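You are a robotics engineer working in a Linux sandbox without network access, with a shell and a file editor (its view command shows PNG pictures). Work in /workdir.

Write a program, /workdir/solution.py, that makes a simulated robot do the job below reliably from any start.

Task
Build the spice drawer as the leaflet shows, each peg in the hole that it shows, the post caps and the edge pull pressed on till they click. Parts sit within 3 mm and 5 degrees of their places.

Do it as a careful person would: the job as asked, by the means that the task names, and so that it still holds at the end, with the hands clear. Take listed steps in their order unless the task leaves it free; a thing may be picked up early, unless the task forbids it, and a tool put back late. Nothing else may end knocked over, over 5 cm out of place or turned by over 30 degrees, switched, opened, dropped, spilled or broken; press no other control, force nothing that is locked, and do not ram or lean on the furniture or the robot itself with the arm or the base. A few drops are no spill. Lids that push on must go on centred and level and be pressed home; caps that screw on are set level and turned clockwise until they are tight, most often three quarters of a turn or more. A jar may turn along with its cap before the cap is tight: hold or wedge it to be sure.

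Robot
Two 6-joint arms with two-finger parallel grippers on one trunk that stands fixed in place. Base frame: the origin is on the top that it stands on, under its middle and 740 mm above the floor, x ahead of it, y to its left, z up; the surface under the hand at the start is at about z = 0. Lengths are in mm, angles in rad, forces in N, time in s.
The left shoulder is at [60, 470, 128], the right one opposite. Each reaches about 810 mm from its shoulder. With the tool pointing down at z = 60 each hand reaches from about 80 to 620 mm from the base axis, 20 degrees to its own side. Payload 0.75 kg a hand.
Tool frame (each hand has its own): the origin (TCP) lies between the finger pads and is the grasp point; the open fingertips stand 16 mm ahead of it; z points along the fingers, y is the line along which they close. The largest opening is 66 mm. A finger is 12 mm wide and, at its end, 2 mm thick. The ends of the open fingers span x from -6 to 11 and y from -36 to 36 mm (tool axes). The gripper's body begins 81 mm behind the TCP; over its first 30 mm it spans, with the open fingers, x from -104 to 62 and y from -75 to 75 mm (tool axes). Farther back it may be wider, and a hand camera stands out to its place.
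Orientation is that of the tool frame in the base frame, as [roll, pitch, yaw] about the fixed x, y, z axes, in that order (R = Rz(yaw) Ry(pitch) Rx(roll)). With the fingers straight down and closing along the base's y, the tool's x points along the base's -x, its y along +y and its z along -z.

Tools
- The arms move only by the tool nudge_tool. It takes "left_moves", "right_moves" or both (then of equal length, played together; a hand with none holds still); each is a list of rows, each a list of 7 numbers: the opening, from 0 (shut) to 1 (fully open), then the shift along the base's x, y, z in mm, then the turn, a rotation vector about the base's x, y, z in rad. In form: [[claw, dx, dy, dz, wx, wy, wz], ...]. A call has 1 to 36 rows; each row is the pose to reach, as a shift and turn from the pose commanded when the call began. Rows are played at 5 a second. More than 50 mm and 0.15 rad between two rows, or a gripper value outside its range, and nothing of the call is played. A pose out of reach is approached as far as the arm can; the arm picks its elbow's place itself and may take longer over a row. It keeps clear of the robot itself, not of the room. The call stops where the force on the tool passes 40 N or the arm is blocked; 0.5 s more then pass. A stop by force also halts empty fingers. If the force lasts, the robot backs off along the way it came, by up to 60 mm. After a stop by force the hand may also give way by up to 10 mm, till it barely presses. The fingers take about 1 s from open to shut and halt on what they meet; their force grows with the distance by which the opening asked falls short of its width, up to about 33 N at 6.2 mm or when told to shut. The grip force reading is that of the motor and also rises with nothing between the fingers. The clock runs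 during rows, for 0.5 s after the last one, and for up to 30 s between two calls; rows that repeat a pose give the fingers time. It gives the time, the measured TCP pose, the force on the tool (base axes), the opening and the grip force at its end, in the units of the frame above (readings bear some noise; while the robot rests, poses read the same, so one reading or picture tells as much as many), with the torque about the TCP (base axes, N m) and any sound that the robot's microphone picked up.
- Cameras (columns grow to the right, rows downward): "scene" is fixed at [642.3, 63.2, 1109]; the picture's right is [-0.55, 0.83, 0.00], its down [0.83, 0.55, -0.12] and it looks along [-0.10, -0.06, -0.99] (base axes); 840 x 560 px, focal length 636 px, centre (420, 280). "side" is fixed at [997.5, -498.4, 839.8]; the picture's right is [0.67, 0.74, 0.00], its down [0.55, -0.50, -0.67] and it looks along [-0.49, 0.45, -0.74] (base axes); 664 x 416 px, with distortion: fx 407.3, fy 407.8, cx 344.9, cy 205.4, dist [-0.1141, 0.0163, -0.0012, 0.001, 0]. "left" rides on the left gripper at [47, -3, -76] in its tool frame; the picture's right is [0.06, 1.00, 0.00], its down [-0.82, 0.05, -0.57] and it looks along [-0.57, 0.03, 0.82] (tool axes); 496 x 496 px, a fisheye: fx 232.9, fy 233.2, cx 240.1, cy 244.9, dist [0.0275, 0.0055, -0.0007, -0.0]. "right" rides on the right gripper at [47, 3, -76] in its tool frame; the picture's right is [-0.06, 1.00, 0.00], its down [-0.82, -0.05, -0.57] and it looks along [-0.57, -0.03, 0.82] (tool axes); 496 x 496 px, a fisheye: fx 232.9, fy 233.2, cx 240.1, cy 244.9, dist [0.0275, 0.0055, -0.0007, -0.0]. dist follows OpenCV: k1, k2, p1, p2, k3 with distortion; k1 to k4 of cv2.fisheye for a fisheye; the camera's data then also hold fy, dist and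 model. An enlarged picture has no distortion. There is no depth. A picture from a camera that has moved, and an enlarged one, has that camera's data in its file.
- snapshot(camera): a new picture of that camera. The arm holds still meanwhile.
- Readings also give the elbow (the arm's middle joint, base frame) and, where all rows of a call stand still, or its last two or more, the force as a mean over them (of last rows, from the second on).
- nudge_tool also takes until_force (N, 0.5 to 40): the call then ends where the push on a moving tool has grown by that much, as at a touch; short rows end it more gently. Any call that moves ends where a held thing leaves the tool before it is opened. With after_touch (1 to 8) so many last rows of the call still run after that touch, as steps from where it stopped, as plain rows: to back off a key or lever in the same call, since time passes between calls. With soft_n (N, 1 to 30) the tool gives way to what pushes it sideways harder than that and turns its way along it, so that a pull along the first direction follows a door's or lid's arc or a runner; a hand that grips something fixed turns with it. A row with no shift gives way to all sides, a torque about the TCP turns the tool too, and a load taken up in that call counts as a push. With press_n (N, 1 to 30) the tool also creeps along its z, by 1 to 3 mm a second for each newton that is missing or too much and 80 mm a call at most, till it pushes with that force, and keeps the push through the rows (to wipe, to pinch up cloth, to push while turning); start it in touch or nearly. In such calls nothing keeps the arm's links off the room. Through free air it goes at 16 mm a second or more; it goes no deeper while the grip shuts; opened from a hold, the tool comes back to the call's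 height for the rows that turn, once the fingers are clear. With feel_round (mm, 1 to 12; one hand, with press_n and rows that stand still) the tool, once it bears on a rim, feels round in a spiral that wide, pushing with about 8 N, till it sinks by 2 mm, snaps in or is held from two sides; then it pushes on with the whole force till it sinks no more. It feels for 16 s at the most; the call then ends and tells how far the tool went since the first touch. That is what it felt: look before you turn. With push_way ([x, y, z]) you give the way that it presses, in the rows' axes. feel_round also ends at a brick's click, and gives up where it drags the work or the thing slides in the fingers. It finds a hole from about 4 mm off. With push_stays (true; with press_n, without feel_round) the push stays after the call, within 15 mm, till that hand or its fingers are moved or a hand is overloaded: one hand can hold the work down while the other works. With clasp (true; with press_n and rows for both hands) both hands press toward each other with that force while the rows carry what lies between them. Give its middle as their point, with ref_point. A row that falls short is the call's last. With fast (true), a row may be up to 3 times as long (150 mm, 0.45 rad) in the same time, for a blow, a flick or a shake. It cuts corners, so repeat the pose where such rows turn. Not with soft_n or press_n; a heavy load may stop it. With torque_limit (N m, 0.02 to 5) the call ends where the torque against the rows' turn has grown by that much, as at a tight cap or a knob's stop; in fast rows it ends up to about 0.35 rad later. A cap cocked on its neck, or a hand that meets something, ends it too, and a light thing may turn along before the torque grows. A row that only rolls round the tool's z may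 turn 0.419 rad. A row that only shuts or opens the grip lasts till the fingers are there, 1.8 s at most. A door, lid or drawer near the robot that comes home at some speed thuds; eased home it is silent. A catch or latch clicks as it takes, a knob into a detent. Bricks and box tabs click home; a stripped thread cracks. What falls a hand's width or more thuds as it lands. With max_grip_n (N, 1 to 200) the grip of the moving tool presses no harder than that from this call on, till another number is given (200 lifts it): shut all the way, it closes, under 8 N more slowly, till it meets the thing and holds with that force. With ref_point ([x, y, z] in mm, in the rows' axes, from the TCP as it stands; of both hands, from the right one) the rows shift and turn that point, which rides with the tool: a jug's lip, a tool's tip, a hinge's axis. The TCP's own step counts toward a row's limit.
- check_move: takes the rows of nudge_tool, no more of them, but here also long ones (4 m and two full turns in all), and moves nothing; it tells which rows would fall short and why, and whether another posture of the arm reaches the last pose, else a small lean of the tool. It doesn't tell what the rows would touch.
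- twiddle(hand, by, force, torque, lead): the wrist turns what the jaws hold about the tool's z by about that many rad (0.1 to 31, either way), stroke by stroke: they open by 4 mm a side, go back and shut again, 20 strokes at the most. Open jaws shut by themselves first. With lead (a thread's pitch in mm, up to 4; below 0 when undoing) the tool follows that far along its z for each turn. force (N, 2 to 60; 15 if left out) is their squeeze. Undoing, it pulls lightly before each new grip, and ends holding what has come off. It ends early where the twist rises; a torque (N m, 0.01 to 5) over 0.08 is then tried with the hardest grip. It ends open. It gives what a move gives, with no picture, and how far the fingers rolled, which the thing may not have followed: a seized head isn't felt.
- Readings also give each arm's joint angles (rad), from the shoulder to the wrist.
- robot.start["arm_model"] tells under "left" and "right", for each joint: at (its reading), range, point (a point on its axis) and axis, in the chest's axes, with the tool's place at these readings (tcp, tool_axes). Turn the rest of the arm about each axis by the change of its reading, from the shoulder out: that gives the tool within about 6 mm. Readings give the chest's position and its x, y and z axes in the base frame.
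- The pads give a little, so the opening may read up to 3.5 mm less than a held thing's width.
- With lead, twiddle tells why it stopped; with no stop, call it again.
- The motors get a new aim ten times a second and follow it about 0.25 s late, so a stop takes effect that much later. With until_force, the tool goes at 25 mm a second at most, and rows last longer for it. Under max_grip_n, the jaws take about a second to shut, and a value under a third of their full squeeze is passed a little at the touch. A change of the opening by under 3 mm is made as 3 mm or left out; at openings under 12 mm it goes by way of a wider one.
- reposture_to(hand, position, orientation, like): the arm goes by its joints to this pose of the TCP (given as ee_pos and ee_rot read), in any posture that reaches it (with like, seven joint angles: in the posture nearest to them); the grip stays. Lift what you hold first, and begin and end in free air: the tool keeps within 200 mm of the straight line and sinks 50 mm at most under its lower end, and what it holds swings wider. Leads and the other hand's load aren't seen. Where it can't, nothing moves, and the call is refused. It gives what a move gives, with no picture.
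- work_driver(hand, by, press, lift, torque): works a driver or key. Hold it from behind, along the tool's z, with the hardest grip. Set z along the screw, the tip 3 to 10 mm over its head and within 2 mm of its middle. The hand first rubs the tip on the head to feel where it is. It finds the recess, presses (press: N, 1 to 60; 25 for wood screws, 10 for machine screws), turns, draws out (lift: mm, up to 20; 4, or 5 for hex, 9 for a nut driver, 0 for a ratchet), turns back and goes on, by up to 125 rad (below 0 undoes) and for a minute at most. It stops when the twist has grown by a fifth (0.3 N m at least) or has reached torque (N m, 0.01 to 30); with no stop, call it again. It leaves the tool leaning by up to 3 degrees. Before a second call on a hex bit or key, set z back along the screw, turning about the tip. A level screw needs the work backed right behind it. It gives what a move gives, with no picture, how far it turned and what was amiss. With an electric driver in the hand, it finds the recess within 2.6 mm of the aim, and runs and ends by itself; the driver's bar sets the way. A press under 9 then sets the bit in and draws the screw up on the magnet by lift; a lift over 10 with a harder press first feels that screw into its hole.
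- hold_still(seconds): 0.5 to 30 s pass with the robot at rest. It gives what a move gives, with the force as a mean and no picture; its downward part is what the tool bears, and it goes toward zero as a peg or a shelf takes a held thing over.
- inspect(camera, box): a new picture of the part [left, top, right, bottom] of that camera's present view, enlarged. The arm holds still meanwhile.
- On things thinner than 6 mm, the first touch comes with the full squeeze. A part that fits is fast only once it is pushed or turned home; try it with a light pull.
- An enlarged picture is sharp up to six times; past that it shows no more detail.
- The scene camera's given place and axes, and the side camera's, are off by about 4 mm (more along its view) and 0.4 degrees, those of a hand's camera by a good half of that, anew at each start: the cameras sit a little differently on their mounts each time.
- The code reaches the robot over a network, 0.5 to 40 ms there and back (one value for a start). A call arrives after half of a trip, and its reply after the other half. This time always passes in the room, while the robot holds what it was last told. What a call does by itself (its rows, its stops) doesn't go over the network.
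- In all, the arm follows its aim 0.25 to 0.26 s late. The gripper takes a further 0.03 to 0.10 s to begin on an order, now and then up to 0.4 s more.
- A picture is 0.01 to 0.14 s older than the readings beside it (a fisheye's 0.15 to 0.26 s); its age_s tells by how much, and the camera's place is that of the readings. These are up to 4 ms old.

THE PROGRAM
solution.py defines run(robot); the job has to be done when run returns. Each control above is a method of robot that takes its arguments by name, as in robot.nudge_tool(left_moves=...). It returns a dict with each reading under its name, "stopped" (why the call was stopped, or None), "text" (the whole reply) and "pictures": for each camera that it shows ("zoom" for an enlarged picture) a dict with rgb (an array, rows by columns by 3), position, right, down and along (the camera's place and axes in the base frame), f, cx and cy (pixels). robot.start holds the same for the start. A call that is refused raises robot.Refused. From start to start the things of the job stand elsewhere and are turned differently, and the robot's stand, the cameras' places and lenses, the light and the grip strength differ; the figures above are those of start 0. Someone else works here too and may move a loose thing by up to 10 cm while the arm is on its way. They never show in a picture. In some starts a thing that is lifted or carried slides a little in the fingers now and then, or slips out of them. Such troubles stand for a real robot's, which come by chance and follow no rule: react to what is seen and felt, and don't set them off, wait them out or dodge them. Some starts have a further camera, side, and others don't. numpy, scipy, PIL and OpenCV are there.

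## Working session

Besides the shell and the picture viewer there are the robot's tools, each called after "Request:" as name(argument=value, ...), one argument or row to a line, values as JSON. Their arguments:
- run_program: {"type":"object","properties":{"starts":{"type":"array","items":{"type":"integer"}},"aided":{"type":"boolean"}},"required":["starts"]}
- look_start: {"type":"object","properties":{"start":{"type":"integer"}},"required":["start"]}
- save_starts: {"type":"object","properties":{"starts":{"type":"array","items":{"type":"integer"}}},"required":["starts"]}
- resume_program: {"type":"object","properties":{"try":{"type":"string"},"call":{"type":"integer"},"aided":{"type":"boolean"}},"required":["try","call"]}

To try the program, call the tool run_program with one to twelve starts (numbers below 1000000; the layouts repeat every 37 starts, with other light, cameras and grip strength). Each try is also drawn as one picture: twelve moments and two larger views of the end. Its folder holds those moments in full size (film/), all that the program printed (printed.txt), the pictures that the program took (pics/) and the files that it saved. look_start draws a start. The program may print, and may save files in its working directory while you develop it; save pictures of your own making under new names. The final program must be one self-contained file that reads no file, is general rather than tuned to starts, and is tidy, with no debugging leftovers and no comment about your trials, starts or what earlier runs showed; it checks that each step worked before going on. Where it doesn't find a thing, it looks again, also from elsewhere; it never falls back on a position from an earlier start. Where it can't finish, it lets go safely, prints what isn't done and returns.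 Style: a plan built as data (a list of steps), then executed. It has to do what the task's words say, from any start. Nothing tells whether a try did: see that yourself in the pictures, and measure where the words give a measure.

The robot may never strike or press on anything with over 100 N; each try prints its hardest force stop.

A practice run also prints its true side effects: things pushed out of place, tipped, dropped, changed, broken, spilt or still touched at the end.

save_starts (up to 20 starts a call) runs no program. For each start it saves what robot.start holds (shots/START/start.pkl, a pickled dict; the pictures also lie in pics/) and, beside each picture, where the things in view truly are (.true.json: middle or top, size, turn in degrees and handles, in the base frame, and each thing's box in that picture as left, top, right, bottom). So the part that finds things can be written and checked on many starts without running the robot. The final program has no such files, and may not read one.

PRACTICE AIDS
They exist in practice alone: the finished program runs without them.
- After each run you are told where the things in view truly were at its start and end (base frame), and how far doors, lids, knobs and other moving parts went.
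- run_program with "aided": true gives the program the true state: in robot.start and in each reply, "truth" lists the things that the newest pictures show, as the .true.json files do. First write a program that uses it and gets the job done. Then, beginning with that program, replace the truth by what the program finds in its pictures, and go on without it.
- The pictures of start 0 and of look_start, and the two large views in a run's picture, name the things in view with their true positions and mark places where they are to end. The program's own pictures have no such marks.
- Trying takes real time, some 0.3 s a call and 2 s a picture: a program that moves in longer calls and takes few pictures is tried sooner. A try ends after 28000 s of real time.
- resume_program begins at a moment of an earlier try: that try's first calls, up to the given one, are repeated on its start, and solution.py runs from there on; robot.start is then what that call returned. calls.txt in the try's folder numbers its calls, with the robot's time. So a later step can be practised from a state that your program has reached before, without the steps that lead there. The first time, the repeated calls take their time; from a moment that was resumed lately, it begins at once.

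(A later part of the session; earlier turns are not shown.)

```bash
cd /workdir && cat src/carry.py src/plan.py src/main.py
```

```text
# ---------------------------------------------------------------- picking up, passing and carrying

NEARBY = offset_grid((6, 1), (6, 1), (4, 2), 0, 0, (2, 2))
SLID = offset_grid((5, 1), (1, 1), (5, 1), 0, (7.5, 1.5), 0)
SLID_FAR = offset_grid((24, 1.5), 0, (24, 1.5), 0, (45, 1.5), 0)


def arrive(arm, T, start, tolerance):
    """Comes slowly from start to a tool pose, and once more with its miss made up if that is too large."""
    aim = T
    for _ in range(3):
        arm.go(shifted(start, aim[:3, 3] - T[:3, 3]), speed=12)
        arm.go(aim, speed=5)
        miss = arm.T[:3, 3] - T[:3, 3]
        if (np.abs(miss @ T[:3, :3]) < tolerance).all():
            return
        aim = shifted(aim, -0.5 * miss)


def close_on(arm, part, grip):
    """Shuts the fingers on a part, whose faces then lie flat on the pads."""
    arm.grip(0, rows=2)
    log('  closed', arm.hand[0], arm.width, 'off', vec(inv(arm.T) @ part.T @ grip.G), 'F', arm.reading('grasp_force'))  #dev
    if not -4 < arm.width - grip.width < 2.5:
        arm.grip(grip.width + PICK_SPREAD)
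        arm.stand()
        arm.go(arm.T @ at(0, 0, -STAND_OFF), speed=8)
        raise Trouble(f"the fingers didn't close on the {part.kind.name}")
    arm.stand()
    part.put(arm.T @ small_pose(as_vector(inv(arm.T) @ part.T @ grip.G) * (1, 0, 1, 0, 1, 0)) @ inv(grip.G), arm)
    arm.load, arm.load_width, arm.gripped = part, grip.width, part.local


def check_hold(arm):
    if not arm.holds:
        raise Trouble(f"the {arm.load.kind.name} slipped out of the fingers")


def reach_for(cell, part, grip):
    """Brings the open fingers round a part."""
    arm = cell.arms[grip.hand]
    arm.grip(grip.width + PICK_SPREAD)
    near = part.T @ grip.G @ at(0, 0, -STAND_OFF)
    cell.travel_near(arm, [near @ at(0, 0, -40), shifted(near, 40 * UP), shifted(near @ at(0, 0, -15), 15 * UP), near])
    for look in range(2):
        bodies = cell.from_hand(arm, {part: LEANING if part.kind in (PEG_KIND, POST_KIND) else STANDING}, cell.fixtures, around((part.T @ grip.G)[:3, 3], 35), [(part, NEARBY)] if look == 0 else ())
        if bodies[part].score < SEEN:
            cell.forget(part)
            raise Trouble(f"the {part.kind.name} isn't where it was")
        cell.believe(bodies, [part], arm)
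        if look == 0:
            if part.kind in RIBBED_KINDS and turn_about_if_wrong(cell, part, arm.hand, cell.last_views):
                raise Trouble(f"the {part.kind.name} stands the other way round")
            arm.go(part.T @ grip.G @ at(0, 0, -STAND_OFF), speed=12)
    arrive(arm, part.T @ grip.G, part.T @ grip.G @ at(0, 0, -20), (2.0, 2.5, 2.0))


def pick_up(cell, part, grip):
    arm = cell.arms[grip.hand]
    reach_for(cell, part, grip)
    close_on(arm, part, grip)
    arm.go(shifted(arm.T, UP * LIFT), speed=6)
    look_at_load(cell, arm)
    cell.back_off(arm)


def look_at_load(cell, arm, used=(), points=None):
    """Measures how the part lies in the fingers, and where the hand is among the used things.
    Each look starts from the pose in which the part was gripped, until it has clearly shifted."""
    part = arm.load
    check_hold(arm)
    part.local = arm.gripped
    bodies = cell.from_hand(arm, {part: HELD}, used, around(arm.T[:3, 3], 30) if points is None else points, [(part, SLID)])
    if bodies[part].score < 0.8:
        other = cell.fit_views(arm, cell.last_views, {part: SHIFTED}, used, [(part, SLID_FAR)])
        bodies = other if other[part].score > bodies[part].score + 0.08 else bodies
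    if bodies[part].score < SEEN:
        raise Trouble(f"the {part.kind.name} can't be made out in the fingers")
    shift = bodies[part].offset(inv(arm.camera_in_tool) @ part.local)
    cell.believe(bodies, [part], arm)
    if norm(shift[:3]) > 4.5 or norm(shift[3:]) > 4 * DEG:
        log('  shifted in the fingers', np.r_[shift[:3], shift[3:] / DEG])  #dev
        arm.gripped = part.local


def pass_over(cell, part, meeting, grip):
    giver, taker = part.holder, cell.arms[grip.hand]
    cell.travel(giver, meeting @ inv(part.local))
    look_at_load(cell, giver)
    taker.grip(grip.width + PASS_SPREAD)
    near = part.T @ grip.G @ at(0, 0, -STAND_OFF)
    cell.travel_near(taker, [near @ at(0, 0, -35), near @ at(0, 0, -15), near])
    for back in (STAND_OFF, 25):
        bodies = cell.from_hand(taker, {part: (5, 5, 5, 2, 2, 2)}, (), around((part.T @ grip.G)[:3, 3], 35),
                                [(part, offset_grid((8, 1), (8, 1), (8, 1), 0, 0, 0))] if back == STAND_OFF else ())
        check_hold(giver)
        if bodies[part].score < SEEN:
            raise Trouble(f"the {part.kind.name} can't be made out for the hand-over")
        taker.bias = squared_up(part.T @ inv(bodies[part].T) @ taker.bias)
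        if back == STAND_OFF:
            taker.go(part.T @ grip.G @ at(0, 0, -STAND_OFF + 8), speed=12)
    arrive(taker, part.T @ grip.G, part.T @ grip.G @ at(0, 0, -20), (1.5, 2.5, 1.5))
    close_on(taker, part, grip)
    giver.load = None
    giver.relax()
    giver.grip(giver.load_width + RELEASE_SPREAD, rows=2)
    giver.stand()
    giver.go(giver.T @ at(0, 0, -STAND_OFF - 15), speed=10)
    check_hold(taker)
    cell.park(giver)


def find_route(cell, step):
    """A part for the step, be it in a hand or at rest, and the way for it to the hand that can fit it."""
    kind, obstacles, ends = step.kind, cell.obstacles(), {}
    for hand in SIDE:
        ends[hand] = grips_at(hand, kind, cell.board.T @ step.release, step.rise, RELEASE_SPREAD, obstacles, kind.blindness())
        ends[hand].cost += step.strain(hand, cell.board.T, ends[hand].G)
    for arm in cell.arms.values():
        if arm.load:
            cost = step.costs(cell, arm).min()
            grip = Grips(arm.hand, inv(arm.load.local)[None], np.array([arm.load_width]), np.zeros(1))
            return arm.load, best_route(kind, [Route(cost, [grip[0]], [])], {arm.hand: grip}, ends, obstacles)
    best = None, Route(np.inf, [], [])
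    for most in (1, 3):
        for part in [t for t in cell.loose(kind) if cell.level(t.T[:3, 3]) == cell.board.T[2, 3]] or cell.loose(kind):
            best = min(best, (part, route_from_rest(kind, part.T, ends, cell.obstacles(part), most)), key=lambda way: way[1].cost)
            if best[1].cost < 1:
                break
        if np.isfinite(best[1].cost):
            break
    return best


def fetch(cell, step):
    """Gets a part for the step into the hand that can fit it; gives that arm."""
    if not cell.loose(step.kind):
        seek(cell, step.kind, find_part)
    part, route = find_route(cell, step)
    if np.isinf(route.cost):
        raise NoWay(f"there is no way to get a {step.kind.name} to its place")
    log(' route %.1f' % route.cost, part.T[:3, 3], [(g.hand[0], g.G[:3, 3], 'h%.0f p%.2f r%d' % (np.arctan2(g.G[1, 2], g.G[0, 2]) / DEG, np.arccos(-g.G[2, 2]), g.G[2, 0] > 0)) for g in route.grips])  #dev
    if not isinstance(part.holder, Arm):
        pick_up(cell, part, route.grips[0])
    for meeting, grip in zip(route.meetings, route.grips[1:]):
        pass_over(cell, part, meeting, grip)
    return part.holder


def set_down(cell, arm):
    """Lays what a hand holds on a free spot of the table, as flat as it can, and lets go of it."""
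    part = arm.load
    grid = np.meshgrid(np.arange(200, 651, 50), SIDE[arm.hand] * np.arange(100, 551, 50), np.arange(-150, 181, 30) * DEG)
    x, y, yaw = (a.ravel() for a in grid)
    poses = np.concatenate([pose(np.c_[x, y, 0 * x]) @ rot_z(yaw) @ rest for rest in part.kind.rests + [pose(R=part.T[:3, :3])]])
    poses[:, 2, 3] -= (poses[:, 2, :3] @ part.kind.shape.corners.T).min(1) + poses[:, 2, 3]
    cost = access_cost(arm.hand, poses @ inv(part.local), arm.load_width, LIFT, RELEASE_SPREAD, cell.obstacles())
    room = part.kind.shape.blocks.at(shifted(poses, UP * 20)).clearance(cell.obstacles(), 20.0)
    room = np.minimum(room, part.kind.shape.blocks.at(poses).clearance(Blocks.joined([t.kind.shape.blocks.at(t.T) for t in cell.things if t is not part]), 20.0))
    T = poses[np.argmin(np.minimum(cost, 1e3) + 1e3 * (room < 15) + np.linspace(0, 5, len(poses)))]
    cell.travel(arm, shifted(T, UP * LIFT) @ inv(part.local))
    arm.bear([T @ inv(part.local)], -UP, (0, 0, 0), speed=4)
    release(arm, T)


def release(arm, T, holder=None):
    """Opens the fingers on a part that rests at T, and draws them back."""
    arm.relax()
    arm.load.put(T, holder)
    arm.load = None
    arm.grip(arm.load_width + RELEASE_SPREAD, rows=2)
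    arm.go(arm.T @ at(0, 0, -STAND_OFF), speed=7)


# ---------------------------------------------------------------- choosing grips and hand-overs

PICK_SPREAD, PASS_SPREAD, RELEASE_SPREAD = 20.0, 17.0, 9.0
STAND_OFF, LIFT, HAND_OVER_COST = 45.0, 32.0, 2.5
OTHER = {"left": "right", "right": "left"}


@dataclass
class Grips:
    """Grips of one hand on a part: tool poses in the part's frame, widths and costs."""
    hand: str
    G: np.ndarray
    width: np.ndarray
    cost: np.ndarray

    def __getitem__(self, some):
        return Grips(self.hand, self.G[some], self.width[some], self.cost[some])

    def sample(self, count):
        """The best few and an even spread of the others that can be used."""
        order = np.argsort(self.cost)[:np.isfinite(self.cost).sum()]
        return self[order[np.unique((np.linspace(0, 1, count) ** 1.5 * (len(order) - 1)).astype(int))] if len(order) else order]


@dataclass
class Route:
    """The grips by which a part travels, and its poses where one hand passes it to the next."""
    cost: float
    grips: list
    meetings: list


def reach_cost(hand, tools, rise):
    """The worst awkwardness at a grip, backed off from it, and lifted with the part."""
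    return np.max([awkwardness(joints(hand, T)) for T in (tools, tools @ at(0, 0, -STAND_OFF), shifted(tools, UP * rise))], 0)


def tightness(tools, widths, spread, obstacles):
    """A cost for how near the hand comes to the obstacles on its way to a grip; infinite if it touches."""
    room = np.full(len(tools), 8.0)
    for width, back in itertools.product(np.unique(widths), (0, 0.4, 1)):
        some = (widths == width) & (room > 1)
        if some.any():
            hand = hand_blocks(min(66, width + spread), width).at(tools[some] @ at(0, 0, -back * STAND_OFF))
            room[some] = np.minimum(room[some], hand.clearance(obstacles, 8.0))
    return np.where(room > 1, 1.5 * ramp(room, 8, 1) ** 2, np.inf)


def access_cost(hand, tools, width, rise, spread, obstacles):
    """What it costs a hand to work at each of the tool poses."""
    cost, width = np.full(tools.shape[:-2], np.inf), np.broadcast_to(width, tools.shape[:-2])
    some = tools[..., 2, 2] < 0.1
    cost[some] = reach_cost(hand, tools[some], rise)
    some = np.isfinite(cost)
    cost[some] += tightness(tools[some], width[some], spread, obstacles)
    some = np.isfinite(cost)
    cost[some] += 2 / np.maximum(ramp(link_blocks(hand, joints(hand, tools[some])).clearance(obstacles, 20.0), 4, 20), 1e-9) - 2
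    return np.where(cost < 50, cost, np.inf)


def grips_at(hand, kind, T, rise, spread, obstacles, extra=0.0):
    """All of a hand's grips on a part at T: one row for each turn that leaves the part the same."""
    G, width, weakness = kind.grips
    G = kind.turns[:, None] @ G
    return Grips(hand, G, np.broadcast_to(width, G.shape[:2]), access_cost(hand, T @ G, width, rise, spread, obstacles) + weakness + extra)


def meeting_tools(hand):
    """Poses over the middle of the table at which a hand can comfortably hold a part out."""
    grid = np.meshgrid((370, 430, 490), (-70, 0, 70), (200, 250), np.arange(-135, 16, 15) * DEG * SIDE[hand],
                       np.arange(0, 1.7, 0.2), np.arange(-150, 151, 30) * DEG)
    x, y, z, heading, pitch, roll = (a.ravel() for a in grid)
    tools = tool_pose(np.c_[x, y, z], heading, pitch) @ rot_z(roll)
    cost = reach_cost(hand, tools, 0) + (z - 200) / 500
    return tools[cost < 1.2], cost[cost < 1.2]


def fitting_pairs(givers, takers, count):
    """For the cheapest givers' grips, the best of the takers' that can hold the part at the same time: a cost and two indices."""
    depths, radii = np.array([12, 2, -15, -45, -95, -150]), np.array([5, 7, 9, 14, 25, 35])
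    spines = [g.G[:, None, :3, 3] + depths[:, None] * g.G[:, None, :3, 2] for g in (givers, takers)]
    cost = givers.cost[:, None] + takers.cost
    for i, j in itertools.product(range(len(depths)), repeat=2):
        cost[norm(spines[0][:, None, i] - spines[1][:, j]) < radii[i] + radii[j]] = np.inf
    giving, taking = (hand_blocks(g.width.max() + spread, g.width.min(), 3.0) for g, spread in ((givers, RELEASE_SPREAD), (takers, PASS_SPREAD)))
    best, partner = np.full(len(cost), np.inf), np.zeros(len(cost), int)
    for _ in range(40):
        cost[cost >= np.minimum(best[:, None], np.sort(best)[:count][-1])] = np.inf
        a, b = np.unravel_index(np.argsort(cost, None)[:min(800, np.isfinite(cost).sum())], cost.shape)
        if not len(a):
            break
        between = inv(givers.G[a]) @ takers.G[b]
        room = taking.at(between).clearance(giving)
        some = room > 2.5
        for T in (between @ at(0, 0, -30), at(0, 0, 30) @ between):
            room[some] = np.minimum(room[some], taking.at(T[some]).clearance(giving))
        for i, j, total in zip(a, b, np.where(room > 2.5, cost[a, b] + 2 * ramp(room, 10, 2.5) ** 2, np.inf)):
            if total < best[i]:
                best[i], partner[i] = total, j
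        cost[a, b] = np.inf
    return [(best[i], i, partner[i]) for i in np.argsort(best)[:count] if np.isfinite(best[i])]


def hand_overs(kind, givers, tails, obstacles, count=30):
    """Routes that begin with one of the givers' grips and go on, by a hand-over, with one of the tails."""
    if not len(givers.G) or not tails:
        return []
    takers = Grips(OTHER[givers.hand], *map(np.array, zip(*[(r.grips[0].G, r.grips[0].width, r.cost) for r in tails])))
    tools, ease = meeting_tools(givers.hand)
    routes = []
    for cost, i, j in fitting_pairs(givers, takers, count):
        parts = tools @ inv(givers.G[i])
        total = ease + reach_cost(takers.hand, parts @ takers.G[j], 0)
        best = np.argsort(total)[:60:4]
        sides = [Blocks.joined([hand_blocks(g.width + PASS_SPREAD).at(parts[best] @ g.G @ at(0, 0, -back)) for back in (0, STAND_OFF)]
                               + [link_blocks(g.hand, joints(g.hand, parts[best] @ g.G))]) for g in (givers[i], takers[j])]
        room = Blocks.joined(sides + [kind.shape.blocks.at(parts[best])]).clearance(obstacles, 25.0)
        best = best[(room >= 25) & np.isfinite(total[best])]
        if len(best):
            routes.append(Route(cost + total[best[0]] + HAND_OVER_COST, [givers[i]] + tails[j].grips, [parts[best[0]]] + tails[j].meetings))
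    return routes


def best_route(kind, direct, givers, ends, obstacles, most=3):
    """The cheapest of the direct routes and those with hand-overs from the givers' grips to the ends (as grips_at gives them)."""
    routes, tails, turns = [Route(np.inf, [], [])] + direct, {}, kind.turns[::max(1, len(kind.turns) // 8)]
    for hand in SIDE:
        last = Grips(hand, *kind.grips[:2], ends[hand].cost.min(0)).sample(220)
        tails[hand] = [Route(cost, [Grips(hand, T @ G, width, cost)], []) for T in turns for G, width, cost in zip(last.G, last.width, last.cost)]
    for more in reversed(range(most)):
        for hand, grips in givers.items():
            least = grips.cost.min(initial=np.inf) + min([r.cost for r in tails[OTHER[hand]]], default=np.inf) + HAND_OVER_COST
            if least < min(r.cost for r in routes):
                routes += hand_overs(kind, grips, tails[OTHER[hand]], obstacles)
        if not more or np.isfinite(min(r.cost for r in routes)):
            break
        tails = {hand: hand_overs(kind, Grips(hand, *kind.grips).sample(120), tails[OTHER[hand]], obstacles, 120) for hand in SIDE}
    return min(routes, key=lambda r: r.cost)


def route_from_rest(kind, T, ends, obstacles, most):
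    """The cheapest route for a part that rests at T."""
    direct, givers = [], {}
    for hand in SIDE:
        starts = grips_at(hand, kind, T, LIFT, PICK_SPREAD, obstacles)
        first = starts[starts.cost.argmin(0), np.arange(starts.cost.shape[1])]
        total = first.cost + ends[hand].cost.min(0)
        direct.append(Route(total.min(), [first[total.argmin()]], []))
        givers[hand] = first.sample(220)
    return best_route(kind, direct, givers, ends, obstacles, most)


# ---------------------------------------------------------------- the job

ATTEMPTS = 6


@dataclass
class Chore:
    """A step that fits no part."""
    aim: str
    action: object
    done: bool = False

    def __str__(self):
        return self.aim

    def do(self, cell):
        self.action(cell)
        self.done = True


def plan(holes):
    """The leaflet's steps; places are in the frame of the drawer bottom, with x to its front."""
    corners = [at(108, -128), at(108, 128, 0, 90), at(-108, -128, 0, -90), at(-108, 128, 0, 180)]
    uprights = [Step(PEG_KIND, at(x, y), push_in, (11.2,)) for x, y in holes] + [Step(POST_KIND, corner, push_in, (13.7,)) for corner in corners]
    rest = [Step(RIBBED_KIND, at(0, -128), slide_in, (80,)),
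            Step(PLAIN_KIND, at(0, 128), slide_in, (80,)),
            Step(FRONT_KIND, at(108, 0, 0, 90), slide_in, (80,)),
            Step(BACK_KIND, at(-108, 0, 0, -90), slide_in, (80,)),
            Step(LONG_KIND, at(-2.5, 0, 0, 180), slide_in, (70, 52), drop=10),
            *[Step(SHORT_KIND, at(x, -64, 0, 90), slide_in, (70, 53), drop=10) for x in (-35, 35)],
            *[Step(CAP_KIND, shifted(corner, UP * POST_HEIGHT), cap_on, (8,), dip=10 * DEG) for corner in corners],
            Step(PULL_KIND, at(108, 0, NOTCH_HEIGHT), pull_on, (10,), dip=5 * DEG)]
    return [*uprights, Chore("the drawer within reach", lambda cell: bring_within_reach(cell, rest)), *rest, Chore("a last look", look_round)]


def take_stock(cell):
    """Finds everything on the table and calibrates the arms; gives the holes for the pegs."""
    clear_the_view(cell)
    cell.board = seek(cell, BOTTOM_KIND, find_board)
    seek(cell, LEAFLET_KIND, find_leaflet)
    seek(cell, RACK_KIND, find_holder, RACK_TOP, 3)
    seek(cell, TRAY_KIND, find_holder, TRAY_TOP, 8)
    look_round(cell)
    for arm in cell.arms.values():
        insist(cell, calibrate, arm)
    for kind in STOCK:
        if cell.lacks(kind):
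            seek(cell, kind, find_part)
    return seek(cell, LEAFLET_KIND, read_leaflet)


def withdraw(cell):
    """Takes the strain off the arms and brings them out of the way, with what they still hold."""
    for arm in cell.arms.values():
        arm.relax()
        if arm.load and not arm.holds:
            cell.forget(arm.load)
            arm.load = None
        if not arm.load and arm.width > 66 * arm.claw + 2:
            arm.grip(arm.width + RELEASE_SPREAD, rows=2)
        cell.back_off(arm)
    cell.park()


def insist(cell, action, *more):
    """Tries an action till it works, taking stock anew after each trouble."""
    for attempt in range(1, ATTEMPTS + 1):
        try:
            if attempt > 1:
                withdraw(cell)
                look_round(cell)
            return action(cell, *more)
        except Trouble as trouble:
            log('TROUBLE', trouble, 'call', CALLS[0])  #dev
            if attempt == ATTEMPTS:
                raise
            print(f"Trying again, as {trouble}.")


def advance(cell, steps):
    """Does the first step that isn't done; that may be an earlier one whose part has come loose."""
    step = next(step for step in steps if not step.done)
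    if any(arm.load and arm.load.kind is not getattr(step, "kind", None) for arm in cell.arms.values()):
        let_go(cell)
    try:
        step.do(cell)
    except NoWay:
        let_go(cell)
        bring_within_reach(cell, [s for s in steps if isinstance(s, Step)])
        raise


def let_go(cell):
    withdraw(cell)
    for arm in cell.arms.values():
        if arm.load:
            set_down(cell, arm)
    cell.park()


def run(robot):
    cell, steps = Cell(robot), None
    try:
        steps = plan(take_stock(cell))
        for _ in range(len(steps) + ATTEMPTS):
            if not all(step.done for step in steps):
                insist(cell, advance, steps)
    except Trouble as trouble:
        print(f"Stopped, as {trouble}.")
        try:
            let_go(cell)
        except Trouble as more:
            print(f"The hands couldn't be cleared, as {more}.")
    undone = ["the whole drawer"] if steps is None else [str(step) for step in steps if not step.done]
    print("Not done: " + "; ".join(undone) if undone else "The spice drawer is built.")
```

```bash
cd /workdir && cat src/survey.py src/find.py src/devhooks.py; cat bd.sh exp/run.py
```

```text
# ---------------------------------------------------------------- taking stock

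LEAFLET_LEAN = rot_y(-29.5 * DEG)
IN_RACK = [(BACK_KIND, at(-100, 0, 0, -90)), (RIBBED_KIND, at(-50, 0, 0, -90)), (PLAIN_KIND, at(0, 0, 0, 90)), (LONG_KIND, at(50, 0, 0, 90)),
           (SHORT_KIND, at(100, -75, 0, 90)), (SHORT_KIND, at(100, 75, 0, 90)), (FRONT_KIND, at(-150, 0, 0, 90))]
ON_TRAY = ([(CAP_KIND, at(40, y, 8.1)) for y in TRAY_ROW] + [(POST_KIND, at(-100, y)) for y in TRAY_ROW]
           + [(PULL_KIND, at(105, 0, 17.2))] + [(PEG_KIND, at(-30, y)) for y in TRAY_ROW])
PLACES = {RACK_KIND: IN_RACK, TRAY_KIND: ON_TRAY}
STOCK = [kind for kind, _ in IN_RACK + ON_TRAY]
LOOKOUTS = [((400, 400, 300), -2.0, 0.1), ((470, 330, 250), -1.2, 0.0), ((400, 440, 250), 0.3, -0.2)]
ON_A_TOP = (8, 8, 0.01, 0.01, 0.01, 3)


def clear_the_view(cell):
    """Lifts each arm from the shoulder and swings it to its own side."""
    for arm in cell.arms.values():
        q = arm.read_joints()
        reach = norm(arm.T[:2, 3] - SHOULDER[arm.hand][:2])
        arm.swing(q - [0, max(0.02, (350 - arm.T[2, 3]) / reach), 0, 0, 0, 0], PARKED[arm.hand])
        arm.renew_aim()


def lookouts(cell):
    """Names one camera after another, with the arms placed anew for each view of the table."""
    cell.park()
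    yield "scene"
    for arm in cell.arms.values():
        side = SIDE[arm.hand]
        for point, heading, pitch in LOOKOUTS:
            cell.travel(arm, tool_pose(np.multiply(point, (1, side, 1)), side * heading, pitch))
            yield from ("scene", arm.hand)
        cell.park(arm)


def seek(cell, kind, finder, *more):
    """Looks from one place after another till the finder gives something."""
    for camera in lookouts(cell):
        found = finder(cell, camera, cell.link.picture(camera), kind, *more)
        if found is not None:
            cell.park()
            return found
    raise Trouble(f"the {kind.name} wasn't found")


def unexplained(cell, camera, view, colour):
    """How much each pixel looks like the colour, leaving out the robot, the known parts and the leaflet."""
    sight, bodies = cell.sight([view], Body(None, cell.eye(camera)), {}, arm=cell.arms.get(camera))
    known = np.zeros((view.height, view.width), np.uint8)
    for body in set(sight.bodies) - {bodies[t] for t in cell.fixtures}:
        paint(known, view, SAME, body.shape, sight.in_camera(body))
    return likeness(view.tint - cell.wood.get(camera, cell.wood["scene"]), colour) * (1 - cv2.dilate(known, np.ones((3, 3))))


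def best_fit(cell, camera, shape, poses, sigma, pivot=None, but=()):
    """Of rough poses of a shape, the one that fits a close-up best, as a body. The things in but hide nothing."""
    found = []
    for T in poses:
        view = cell.link.close_up(camera, cell.eye(camera), apply(T, shape.corners), 4.0)
        sight, bodies = cell.sight([view], Body(None, cell.eye(camera)), {}, arm=cell.arms.get(camera))
        body = Body(shape, T, sigma, pivot=inv(T) @ pose(apply(T, shape.middle)) if pivot is None else pivot)
        sight.bodies = [b for b in sight.bodies if b not in [bodies[t] for t in but]] + [body]
        sight.best_of(body, sight.search(body, offset_grid((9, 1), (9, 1), 0, 0, 0, (4, 1)), view, [body], slack=3) + [body.T])
        shown('fit ' + camera, sight, {None: body}, [None])  #dev
        found.append(body)
    return max(found, key=lambda body: body.score * ramp(body.count, 0, 25), default=Body(shape, SAME))


def find_board(cell, camera, view, kind):
    """Finds the drawer bottom, and sets the scene camera's pose right by it."""
    board = Body(BOTTOM, spot_board(view, cell.eye(camera)), (20, 20, 0.01, 0.01, 0.01, 5))
    Sight([view], Body(None, cell.eye(camera)), [board]).refine((5, 3))
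    scene = Body(None, cell.scene, (4, 4, 8, 0.4, 0.4, 0.4))
    close = cell.link.close_up("scene", cell.scene, apply(board.T, BOTTOM.corners))
    if Sight([close], scene, [board]).refine((12, 6, 3, 2)) < WELL_SEEN:
        return None
    cell.scene, cell.home, cell.wood["scene"] = scene.T, board.T, wood_tint(close, scene.T, board.T)
    return cell.add(kind, board.T)


def follow(cell, fixture):
    """Looks where a fixture stands now, with all that is on it, as it may have been pushed; gives how far it has gone."""
    before, corners = fixture.T, fixture.corners
    things = [t for t in cell.things if fixture in (t, t.holder)]
    group = Group([(t.kind.shape, inv(before) @ t.T) for t in things])
    body = best_fit(cell, "scene", group, [before], ON_A_TOP, SAME, things)
    if body.score < 0.8 * fixture.score or gap(body.T, before)[0] > 5:
        view, rough = cell.link.picture("scene"), Body(group, before)
        poses = Sight([view], Body(None, cell.scene), [rough]).search(rough, offset_grid((111, 3), (111, 3), 0, 0, 0, (30, 1.5)), view, [rough])
        body = best_fit(cell, "scene", group, poses + [body.T], ON_A_TOP, SAME, things)
    log('  follow', fixture.kind.name, '%.2f' % body.score, vec(inv(before) @ body.T), 'from home %s' % vec(inv(cell.home) @ body.T) if fixture is cell.board else '')  #dev
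    if body.score > SEEN:
        fixture.put(body.T)
        fixture.score = body.score
    elif fixture is cell.board:
        raise Trouble("the drawer bottom wasn't found again")
    return np.abs(corners - fixture.corners).max()


def find_leaflet(cell, camera, view, kind):
    rough = spot(view, cell.eye(camera), unexplained(cell, camera, view, kind.colour), LEAFLET, turned([LEAFLET_LEAN], range(-15, 16, 3)), 2)
    sheet = best_fit(cell, camera, LEAFLET, [T for _, T in rough], (15, 15, 0.5, 0.2, 1, 3), inv(LEAFLET_LEAN))
    return cell.add(kind, sheet.T) if sheet.score > SEEN else None


def read_leaflet(cell, camera, view, kind):
    """Gives the holes that the leaflet shows for the pegs."""
    sheet = cell.loose(kind)[0].T
    drawing = apply(sheet, [(0, y, z) for y in (70, 185) for z in (0, 100)])
    return read_drawing(cell.link.close_up(camera, cell.eye(camera), drawing), cell.eye(camera), sheet)


def find_holder(cell, camera, view, kind, top, marks):
    """Finds the rack or the tray by the first few parts on it."""
    places = PLACES[kind]
    group = Group([(k.shape, T) for k, T in places[:marks]])
    like = unexplained(cell, camera, view, places[0][0].colour)
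    rough = spot(view, cell.eye(camera), like, group, turned([at(0, 0, top)], range(-24, 25, 3)), 3)
    body = best_fit(cell, camera, Group([(group, SAME), (kind.shape, SAME)]), [T for score, T in rough if score > 0.7 * rough[0][0]], ON_A_TOP)
    return cell.add(kind, body.T) if body.score > SEEN else None


def turn_about_if_wrong(cell, part, camera, views):
    """Turns a ribbed panel end for end in the mind if the pictures clearly show its ribs so; says whether they did."""
    ribs = Shape([b for b in part.kind.shape.boxes if b[1, 2] == RIB_HEIGHT])
    middle = apply(part.T, part.kind.shape.middle * (1, 0, 1))
    ways, evidence = [part.T, turned_about(part.T, middle, np.pi * max(part.T[:3, 1:3].T, key=lambda axis: abs(axis[2])))], []
    for T in ways:
        part.put(T, part.holder)
        sight, _ = cell.sight(views, Body(None, cell.eye(camera)), {}, arm=cell.arms.get(camera))
        sight.bodies.append(Body(ribs, T, (0.5, 0.5, 0.5, 0.1, 0.1, 0.1)))
        sight.refine((5, 3))
        evidence.append((sight.bodies[-1].score - 0.3) * sight.bodies[-1].count)
    log('  ribs', part.kind.name, np.array(evidence))  #dev
    wrong = evidence[1] > evidence[0] + 10
    part.put(ways[int(wrong)], part.holder)
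    return wrong


def find_part(cell, camera, view, kind):
    """Looks all over the table for one more part of a kind, in each way that it can rest."""
    eye, stances = cell.eye(camera), []
    for rest in kind.rests:
        stances += turned([rest], range(0, 360 // (len(kind.turns) if abs(rest[2, 2]) > 0.9 else 1), 4 if kind.long else 15))
    like = unexplained(cell, camera, view, kind.colour)
    rough = spot(view, eye, like if kind.long else without_long_patches(view, eye, like, 140), kind.shape, stances, 5, level=cell.level)
    body = best_fit(cell, camera, kind.shape, [T for score, T in rough if score > max(0.2, 0.7 * rough[0][0])], (8, 8, 1, 3, 3, 4))
    if body.score * ramp(body.count, 0, 25) < 0.5:
        return None
    ray, corners = apply(body.T, kind.shape.middle) - eye[:3, 3], apply(body.T, kind.shape.corners)
    part = cell.add(kind, shifted(body.T, -ray / ray[2] * min(p[2] - cell.level(p, 4) for p in corners)))
    if kind in RIBBED_KINDS:
        turn_about_if_wrong(cell, part, camera, [cell.link.close_up(camera, eye, around(apply(part.T, kind.shape.middle), 45), 5.0)])
    return part


def check_parts(cell):
    """Looks for each part where it was last, and in the empty places of the tray and the rack; forgets those that aren't there."""
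    for fixture in cell.fixtures:
        for kind, place in PLACES.get(fixture.kind, ()):
            if cell.lacks(kind) and all(gap(fixture.T @ place, t.T)[0] > 15 for t in cell.things if t.kind is kind):
                cell.add(kind, fixture.T @ place, fixture)
    parts = [t for t in cell.things if t.kind in STOCK and not isinstance(t.holder, Arm)]
    while parts:
        near = [t for t in parts if t.holder is parts[0].holder and gap(t.T, parts[0].T)[0] < 350]
        bodies = cell.from_above({part: (1, 1, 0.2, 0.3, 0.3, 1) for part in near})
        for part in near:
            parts.remove(part)
            if bodies[part].score < (GONE if part.fitted else SEEN) and bodies[part].count > 5:
                cell.forget(part)
            elif not part.fitted:
                part.put(bodies[part].T, part.holder)


def look_round(cell):
    """Takes stock of the fixtures and the parts from above."""
    for fixture in cell.fixtures:
        follow(cell, fixture)
    check_parts(cell)
    for kind in STOCK:
        if cell.lacks(kind):
            find_part(cell, "scene", cell.link.picture("scene"), kind)


def sight_board(cell, arm):
    """Has a hand look at the drawer bottom and the tray, and learn from it where it truly is."""
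    view = cell.link.picture(arm.hand)
    camera = Body(None, arm.camera, (15, 15, 15, 4, 4, 4))
    sight, bodies = cell.sight([view], camera, {}, [t for t in cell.things if t.kind in (BOTTOM_KIND, TRAY_KIND, PEG_KIND)], arm)
    seen = [b for b in bodies.values() if b.used]
    grid = offset_grid(0, 0, (8, 8), (4, 0.7), (4, 0.7), (3, 1)) if arm.sightings else offset_grid(0, 0, (15, 15), (11, 1), (11, 1), (8, 2))
    share = sight.best_of(camera, sight.search(camera, grid, view, seen, slack=3, keep=3 if arm.sightings else 8) + [camera.T], (12, 8, 4, 2))
    shown('cal', sight, bodies, [])  #dev
    if share > 0.5:
        before = arm.camera  #dev
        arm.learn(camera.T, camera.spread)
        cell.wood[arm.hand] = wood_tint(view, camera.T, cell.board.T)
        log('  cal %.2f' % share, vec(inv(before) @ camera.T), vec(inv(arm.camera) @ camera.T))  #dev


def sight_fingers(cell, arm):
    """Has a hand look at its own open fingers, to learn where its camera sits."""
    view = cell.link.picture(arm.hand)
    mount, fingers = Body(None, arm.mount, (2.3, 2.3, 2.3, 0.1, 0.1, 0.1)), Body(OPEN_FINGERS, SAME)
    sight = Sight([view], mount, [fingers])
    if sight.best_of(mount, sight.search(mount, offset_grid((6, 0.7), (6, 0.7), (6, 1.5), 0, 0, 0), view, [fingers], slack=1), (4, 3, 2)) > 0.7:
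        log('mount', as_vector(inv(arm.mount) @ mount.T), fingers.score)  #dev
        arm.mount = mount.T


def calibrate(cell, arm):
    """Learns how an arm's readings err, from looks at the drawer bottom from a few sides."""
    side, arm.error, arm.sightings = SIDE[arm.hand], np.zeros(15), []
    for offset, heading, pitch in [((10, 110, 190), -0.6, 0.45), ((-30, 60, 140), -1.4, 0.6), ((40, 110, 120), -0.3, 0.8), ((20, 60, 110), -0.9, 0.75)]:
        T = tool_pose(cell.board.T[:3, 3] + np.multiply(offset, (1, side, 1)), side * heading, pitch)
        while joints(arm.hand, T)[2] < 0.95:
            T = shifted(T, (-5, 5 * side, 0))
        cell.travel(arm, T)
        if not arm.sightings:
            sight_fingers(cell, arm)
        sight_board(cell, arm)
    cell.park(arm)
    if follow(cell, cell.board) > 3 or len(arm.sightings) < 2:
        raise Trouble(f"the {arm.hand} hand didn't get a steady view of the drawer bottom")


# ---------------------------------------------------------------- finding things in a whole picture

def likeness(tint, colour):
    """How much each pixel, with its tint taken against that of the drawer bottom, looks like a colour."""
    red, blue, light = tint[..., 0], tint[..., 1], tint[..., 2]
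    shade = np.minimum(light, 0)
    if colour == "green":
        return ramp(-red, 0.3, 0.5)
    if colour == "oak":
        return ramp(red + 0.09 * shade, 0.02, 0.07) * ramp(light, -1.3, -0.9)
    if colour in ("yellow", "brass"):
        return ramp(0.13 * shade - blue, *((0.08, 0.16) if colour == "yellow" else (0.25, 0.4)))
    plain = ramp(blue - red, 0.15, 0.3) * ramp(red, -0.4, -0.3)
    return plain if colour == "black" else plain * ramp(light, -1.3, -0.9)


def wood_tint(view, camera, board):
    P = [(x, y, 0) for x in range(-90, 91, 10) for y in range(-110, 111, 10)]
    uv = view.project(apply(inv(camera) @ board, P))
    return np.median(sample(view.tint, uv[view.inside(uv)]), 0)


def paint(canvas, view, camera, shape, T, origin=(0, 0), value=1):
    for hull in shape.hulls:
        X = apply(inv(camera) @ T, hull)
        if X[:, 2].min() > 1:
            uv = np.clip(view.project(X) - origin, -2e4, 2e4)
            cv2.fillConvexPoly(canvas, np.round(cv2.convexHull(uv.astype(np.float32)) * 16).astype(np.int32), value, shift=4)
    return canvas


def without_long_patches(view, camera, like, most):
    """Leaves out the patches that reach farther than most across the table, such as tape on the floor."""
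    _, patches, boxes, _ = cv2.connectedComponentsWithStats((like > 0.3).astype(np.uint8))
    long = [norm(view.on_level(camera, b[:2], 0) - view.on_level(camera, b[:2] + b[2:4], 0)) > most for b in boxes]
    return like * ~np.array(long)[patches]


def spot(view, camera, like, shape, stances, keep=6, step=110.0, level=lambda place: 0.0):
    """The poses, best first, at which the shape's silhouette covers what looks like it and its surroundings don't."""
    margin = max(view.width, view.height)
    like = np.pad(like.astype(np.float32) - 0.3, margin)
    found, back = [], inv(camera)
    for seed in [np.array([x, y, 0.0]) for x in np.arange(150, 760, step) for y in np.arange(-605, 610, step)]:
        X = apply(back, seed + apply(stances[0], shape.middle) * UP)
        if X[2] < 40 or not view.inside(view.project(X), -20):
            continue
        scale = view.f / np.linalg.norm(X)
        reach, rim = int(0.65 * step * scale) + 2, int(4 * scale) + 2
        for stance in stances:
            T = shifted(stance, seed - apply(stance, shape.middle) * [1, 1, 0])
            uv = view.project(apply(back @ T, shape.corners))
            low, high = np.floor(uv.min(0)).astype(int) - rim - 1, np.ceil(uv.max(0)).astype(int) + rim + 2
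            a, b = low - reach + margin, high + reach + margin
            if a.min() < 0 or b[0] > like.shape[1] or b[1] > like.shape[0]:
                continue
            window = like[a[1]:b[1], a[0]:b[0]]
            inner = paint(np.zeros((high - low)[::-1], np.uint8), view, camera, shape, T, low)
            if (window > 0.2).sum() < 0.25 * inner.sum():
                continue
            outer = cv2.dilate(inner, np.ones((2 * rim + 1,) * 2, np.uint8)) - inner
            match = cv2.matchTemplate(window, (inner / max(inner.sum(), 1) - outer / max(outer.sum(), 1)).astype(np.float32), cv2.TM_CCORR)
            _, score, _, peak = cv2.minMaxLoc(match)
            middle = apply(T, shape.middle)
            pixel = view.project(apply(back, middle)) + peak - reach
            floor = level(view.on_level(camera, pixel, middle[2]))
            found.append((score, shifted(T, view.on_level(camera, pixel, middle[2] + floor) - middle)))
    chosen = []
    for score, T in sorted(found, key=lambda f: -f[0]):
        if all(np.abs(apply(T, shape.corners) - apply(other, shape.corners)).max() > 25 for _, other in chosen):
            chosen.append((score, T))
            if len(chosen) == keep:
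                break
    return chosen


def turned(rests, degrees):
    return [rot_z(a * DEG) @ rest for rest in rests for a in degrees]


def spot_board(view, camera):
    """The rough pose of the drawer bottom, from its pattern of holes."""
    xs, ys = np.arange(50, 900, 2.0), np.arange(-600, 600, 2.0)
    plan, seen = plan_view(view, camera, SAME, xs, ys, BOARD_TOP)
    grey = np.log(plan.sum(2, dtype=np.float32) + 60)
    darker = cv2.morphologyEx(grey, cv2.MORPH_BLACKHAT, cv2.getStructuringElement(cv2.MORPH_ELLIPSE, (11, 11)))
    spots = np.clip(cv2.GaussianBlur(darker, (0, 0), 1.0), 0, 0.35) * seen
    between = [(x + 22, y) for x, y in HOLES] + [(x, y - 17) for x, y in HOLES]
    marks = [(x, y, 1.0) for x, y in HOLES] + [(x, y, 1.5) for x, y in SOCKETS] + [(x, y, -0.6) for x, y in between]
    best, m = (-1.0, None), 90
    for yaw in np.arange(-60, 61, 1.5) * DEG:
        score = np.zeros((len(xs) - 2 * m, len(ys) - 2 * m), np.float32)
        for x, y, weight in marks:
            i, j = np.round(rot_z(yaw)[:2, :2] @ [x, y] / 2).astype(int) + m
            score += weight * spots[i:i + score.shape[0], j:j + score.shape[1]]
        i, j = np.unravel_index(score.argmax(), score.shape)
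        if score[i, j] > best[0]:
            best = score[i, j], at(xs[i + m], ys[j + m], BOARD_TOP, yaw / DEG)
    return best[1]


def read_drawing(view, camera, leaflet):
    """The holes in which the leaflet's view from above shows pegs, or None if it can't be made out."""
    step, scale = 0.3, 0.264
    sheet = leaflet @ rot_y(np.pi / 2)
    downs, acrosses = np.arange(-120, 20, step), np.arange(40, 220, step)
    flat = np.log(plan_view(view, camera, sheet, downs, acrosses)[0].astype(np.float32) + 4)
    light = cv2.blur(flat.mean(2), (13, 13))
    offsets = np.round(np.array(SOCKETS) * scale / step).astype(int)
    m = np.abs(offsets).max() + 10
    darkest = np.max([light[m + i:i - m, m + j:j - m] for i, j in offsets], 0)
    middle = np.array(np.unravel_index(darkest.argmin(), darkest.shape)) + m
    caps = []
    for i, j in middle + offsets:
        near = cv2.blur(flat.mean(2), (19, 19))[i - 9:i + 10, j - 9:j + 10]
        caps.append(np.array(np.unravel_index(near.argmin(), near.shape)) + [i - 9, j - 9])
    warp = cv2.getPerspectiveTransform(np.float32(SOCKETS), np.float32(caps))
    cells = cv2.perspectiveTransform(np.float32([HOLES]), warp)[0]
    green = sample(cv2.GaussianBlur(flat[..., 1] - flat[..., 0], (0, 0), 2.5), cells[:, ::-1])
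    order = np.argsort(-green)
    if green[order[3]] - green[order[4]] < 0.15:
        return None
    return [HOLES[i] for i in sorted(order[:4])]

import pickle, os, time, traceback
np.set_printoptions(precision=1, suppress=True, linewidth=220)
LOG=open(os.environ.get('DEVLOG','log.txt'),'w'); T0=time.time(); CALLS=[0]; SHOT=[0]; PICDIR=os.environ.get('DEVPIC','seen'); os.makedirs(PICDIR,exist_ok=True)
TRUTH=[]
def log(*a): print(*a,file=LOG,flush=True)
def vec(T): d=as_vector(T); return np.r_[d[:3],d[3:]/DEG]
def called(name,arguments,reply):
    CALLS[0]+=1
    if reply.get('truth'): TRUTH[:]=reply['truth']
    extra=[l[:260] for l in reply['text'].split('\n') if l.strip() and not l.startswith(('left_','right_','time','chest','Picture','picture'))]
    if name not in('snapshot','inspect') and (reply.get('stopped') or any(k in reply['text'] for k in('ound','click','thud'))): log('   !',CALLS[0],name,extra)
def overlay(sight,view,scale=1):
    im=np.ascontiguousarray((255*(view.rgb[...,::-1]/255.)**.7).astype(np.uint8))
    if scale!=1: im=cv2.resize(im,None,fx=scale,fy=scale,interpolation=cv2.INTER_CUBIC)
    for b in sight.bodies:
        if not b.used: continue
        P,D=sight.outline(b,view,6/scale)
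        if not len(P): continue
        _,uv,n=sight.normals(b,view,P,D); pl,st=sight.steps(view,uv,n,3)
        for p,o in zip(uv,((st>FAINT*1.5)&(np.abs(pl)<1.3)).any(1)):
            q=np.round((p+.5)*scale-.5).astype(int); im[q[1]:q[1]+2,q[0]:q[0]+2]=(0,255,0) if o else (255,0,255)
    return im
def shown(tag,sight,bodies,free):
    SHOT[0]+=1; ims=[overlay(sight,v,1 if v.width>600 else 1.3) for v in sight.views]
    cv2.imwrite('%s/%03d.jpg'%(PICDIR,SHOT[0]),np.hstack(ims),[1,85])
    txt=[]
    for t,b in bodies.items():
        if isinstance(t,Arm):
            if b.sigma is not None: txt.append('cam %s'%vec(inv(t.camera)@b.T))
        elif b.used and t is None: txt.append('%.2f/%d %s'%(b.score,b.count,vec(b.T)))
        elif b.used and b.count:
            s='%s %.2f/%d'%(t.kind.name.split()[0],b.score,b.count)
            if t not in free and t.kind is not BOTTOM_KIND and (b.score>.4 or b.count<40): continue
            if t in free:
                before=inv(t.holder.camera_in_tool)@t.local if b.riding else t.T; s+=' %s'%vec(inv(before@b.pivot)@b.T@b.pivot)
                W=(sight.camera.T@b.T) if b.riding else b.T; s+=truly(t,W)
            txt.append(s)
    log('  #%d'%SHOT[0],tag,*txt)
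KINDS={k.name:k for k in list(globals().values()) if isinstance(k,Kind)}
ARM_KEYS='mount error sightings bias aim meant aim_known trim push lead claw load_width gripped'.split()
def snapshot_state(cell):
    def ref(h): return None if h is None else h.hand if isinstance(h,Arm) else cell.things.index(h)
    return dict(things=[(t.kind.name,t.local,ref(t.holder),t.fitted) for t in cell.things],board=ref(cell.board),scene=cell.scene,wood=cell.wood,home=cell.home,calls=CALLS[0],
        now={k:v for k,v in cell.link.now.items() if k not in('pictures','text','arm_model','truth')},
        lenses={k:dict(v.__dict__,cache={},rgb=None) for k,v in cell.link.lenses.items()},
        arms={h:dict({k:getattr(a,k) for k in ARM_KEYS},load=ref(a.load)) for h,a in cell.arms.items()})
def checkpoint(cell,tag,**extra):
    pickle.dump(dict(snapshot_state(cell),extra=extra),open('cp_%s.pkl'%tag,'wb'))
    log('== checkpoint',tag,'call',CALLS[0],'robot time',cell.link.now['time'],'real %.0f'%(time.time()-T0),'cpu %.0f'%time.process_time())
def dump(cell,arm,views,free,used,searches):
    if os.environ.get('DEVLOG'): return
    import hashlib; ix=cell.things.index
    pickle.dump(dict(snapshot_state(cell),hand=arm.hand,views=[dict(v.__dict__,cache={},rgb=hashlib.md5(np.ascontiguousarray(v.rgb).tobytes()).hexdigest()) for v in views],
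        free={ix(t):s for t,s in free.items()},used=[ix(t) for t in used],searches=[(ix(t),np.abs(o).max(0)) for t,o in searches]),open('%s/%03d.pkl'%(PICDIR,SHOT[0]+1),'wb'))
def restore(robot,path):
    d=pickle.load(open(path,'rb')); cell=Cell.__new__(Cell); L=cell.link=Link.__new__(Link); L.robot=robot; L.now=dict(robot.start if robot else d['now']); L.lenses={}
    for k,v in d['lenses'].items(): L.lenses[k]=View.__new__(View); L.lenses[k].__dict__.update(v)
    cell.arms={h:Arm(L,h) for h in SIDE}; cell.scene,cell.wood,cell.random=d['scene'],d['wood'],np.random.default_rng(0); CALLS[0]=d['calls']
    cell.things=[Thing(KINDS[k],T) for k,T,_,_ in d['things']]
    def ref(h): return None if h is None else cell.arms[h] if isinstance(h,str) else cell.things[h]
    for t,(_,_,h,f) in zip(cell.things,d['things']): t.holder,t.fitted=ref(h),f
    for h,a in cell.arms.items(): a.__dict__.update(d['arms'][h]); a.load=ref(a.load); a.gripped=a.load.local if a.load and a.gripped is None else a.gripped
    cell.board=ref(d['board']); cell.home=d.get('home',cell.board.T); cell.last_views=[]
    if not isinstance(cell.wood,dict): cell.wood={'scene':cell.wood}
    return cell,d.get('extra',d)
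MISSES=[]
def missed(arm,miss):
    d=(jacobian(arm.hand,arm.meant)@miss)[:3]; MISSES.append((arm.hand,arm.load.kind.name if arm.load else '',arm.meant,miss,arm.trim,d))
    if norm(d)>3.5: log('   miss',arm.hand[0],d,(miss*1e3).round())
def truly(t,W):
    same=[x for x in TRUTH if t.kind.name in x['name']]
    if not same: return ''
    m=apply(W,t.kind.shape.middle); x=min(same,key=lambda x:norm(x['centre']-m))
    return ' err%s'%(m-x['centre'])
#!/bin/bash
# dev build: bd.sh RUNFILE [RESUME_PKL] [LAST]
cd /workdir; { cat src/{geo,cam,shapes,fit,find,kinds,plan,arm,cell,survey,carry,work,main,devhooks}.py; echo "RESUME='$2'; LAST=${3:-99}"; cat exp/$1.py; } > solution.py; python3 -m py_compile solution.py

def run(robot):
    try:
        if RESUME: cell,extra=restore(robot,RESUME); holes,first=extra['holes'],extra['next']
        else:
            cell=Cell(robot); holes=take_stock(cell); first=0; checkpoint(cell,'00',holes=holes,next=0)
            log('holes',holes); log('things',*[(t.kind.name,apply(t.T,t.kind.shape.middle)) for t in cell.things if t.kind in (PEG_KIND,FRONT_KIND)])
        steps=plan(holes)
        for step in steps[:first]:
            if isinstance(step,Step): step.part=min([t for t in cell.things if t.kind is step.kind and t.fitted],key=lambda t:gap(t.local,step.place)[0])
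            else: step.done=True
        def first_undone(): return next((i for i,s in enumerate(steps) if not s.done),99)
        for _ in range(30):
            i=first_undone()
            if i>=LAST: break
            log('STEP',i,steps[i])
            insist(cell,advance,steps)
            checkpoint(cell,'%02d'%first_undone(),holes=holes,next=first_undone())
        print('reached',first_undone())
    except Exception: log(traceback.format_exc()); print(traceback.format_exc()[-300:])
    pickle.dump(MISSES,open('misses.pkl','wb'))
```

```bash
cd /workdir && cat f.sh lg.sh sub.py see.py; ./f.sh 036_start52 19 200 | head -80
```

```text
#!/bin/bash
sed -n "/^STEP $2 /,/^== checkpoint/p" /workdir/runs/$1/log.txt | grep -v "above\|fit scene\|follow\|   miss" | sed -E 's/ +/ /g; s/\[ /[/g; s/\. / /g; s/\.\]/]/g; s/ \]/]/g' | cut -c1-${3:-170}
#!/bin/bash
# lg.sh RUN STEP : compact log of one step
sed -n "/^STEP $2 /,/^== checkpoint/p" /workdir/runs/$1/log.txt | grep -v "above\|fit scene\|  board \|   miss" | sed -E 's/ err\[[^]]*\]//g; s/ +/ /g; s/\[ /[/g; s/\. /  /g; s/ +/ /g' | cut -c1-${3:-170}
def sub(f,a,b,n=1):
    f='/workdir/src/'+f+'.py'; s=open(f).read(); assert a in s,(f,a); open(f,'w').write(s.replace(a,b) if n==0 else s.replace(a,b,n))
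def cut(f,a,b,new):
    f='/workdir/src/'+f+'.py'; s=open(f).read(); i=s.index(a); j=s.index(b,i) if b else len(s); open(f,'w').write(s[:i]+new+s[j:])
import sys,cv2
from dev import sheet
run=sys.argv[1]; ns=[int(a) for a in sys.argv[2:]]
import glob
d=glob.glob('/workdir/runs/%s'%run)[0]
ims=[cv2.imread('%s/seen/%03d.jpg'%(d,n)) for n in ns]
sheet(ims,cols=1 if len(ims)<3 else 2,labels=ns)
im=cv2.imread('/workdir/v/a.jpg')
if im.shape[1]>1700: cv2.imwrite('/workdir/v/a.jpg',cv2.resize(im,None,fx=1700/im.shape[1],fy=1700/im.shape[1],interpolation=cv2.INTER_AREA))
```

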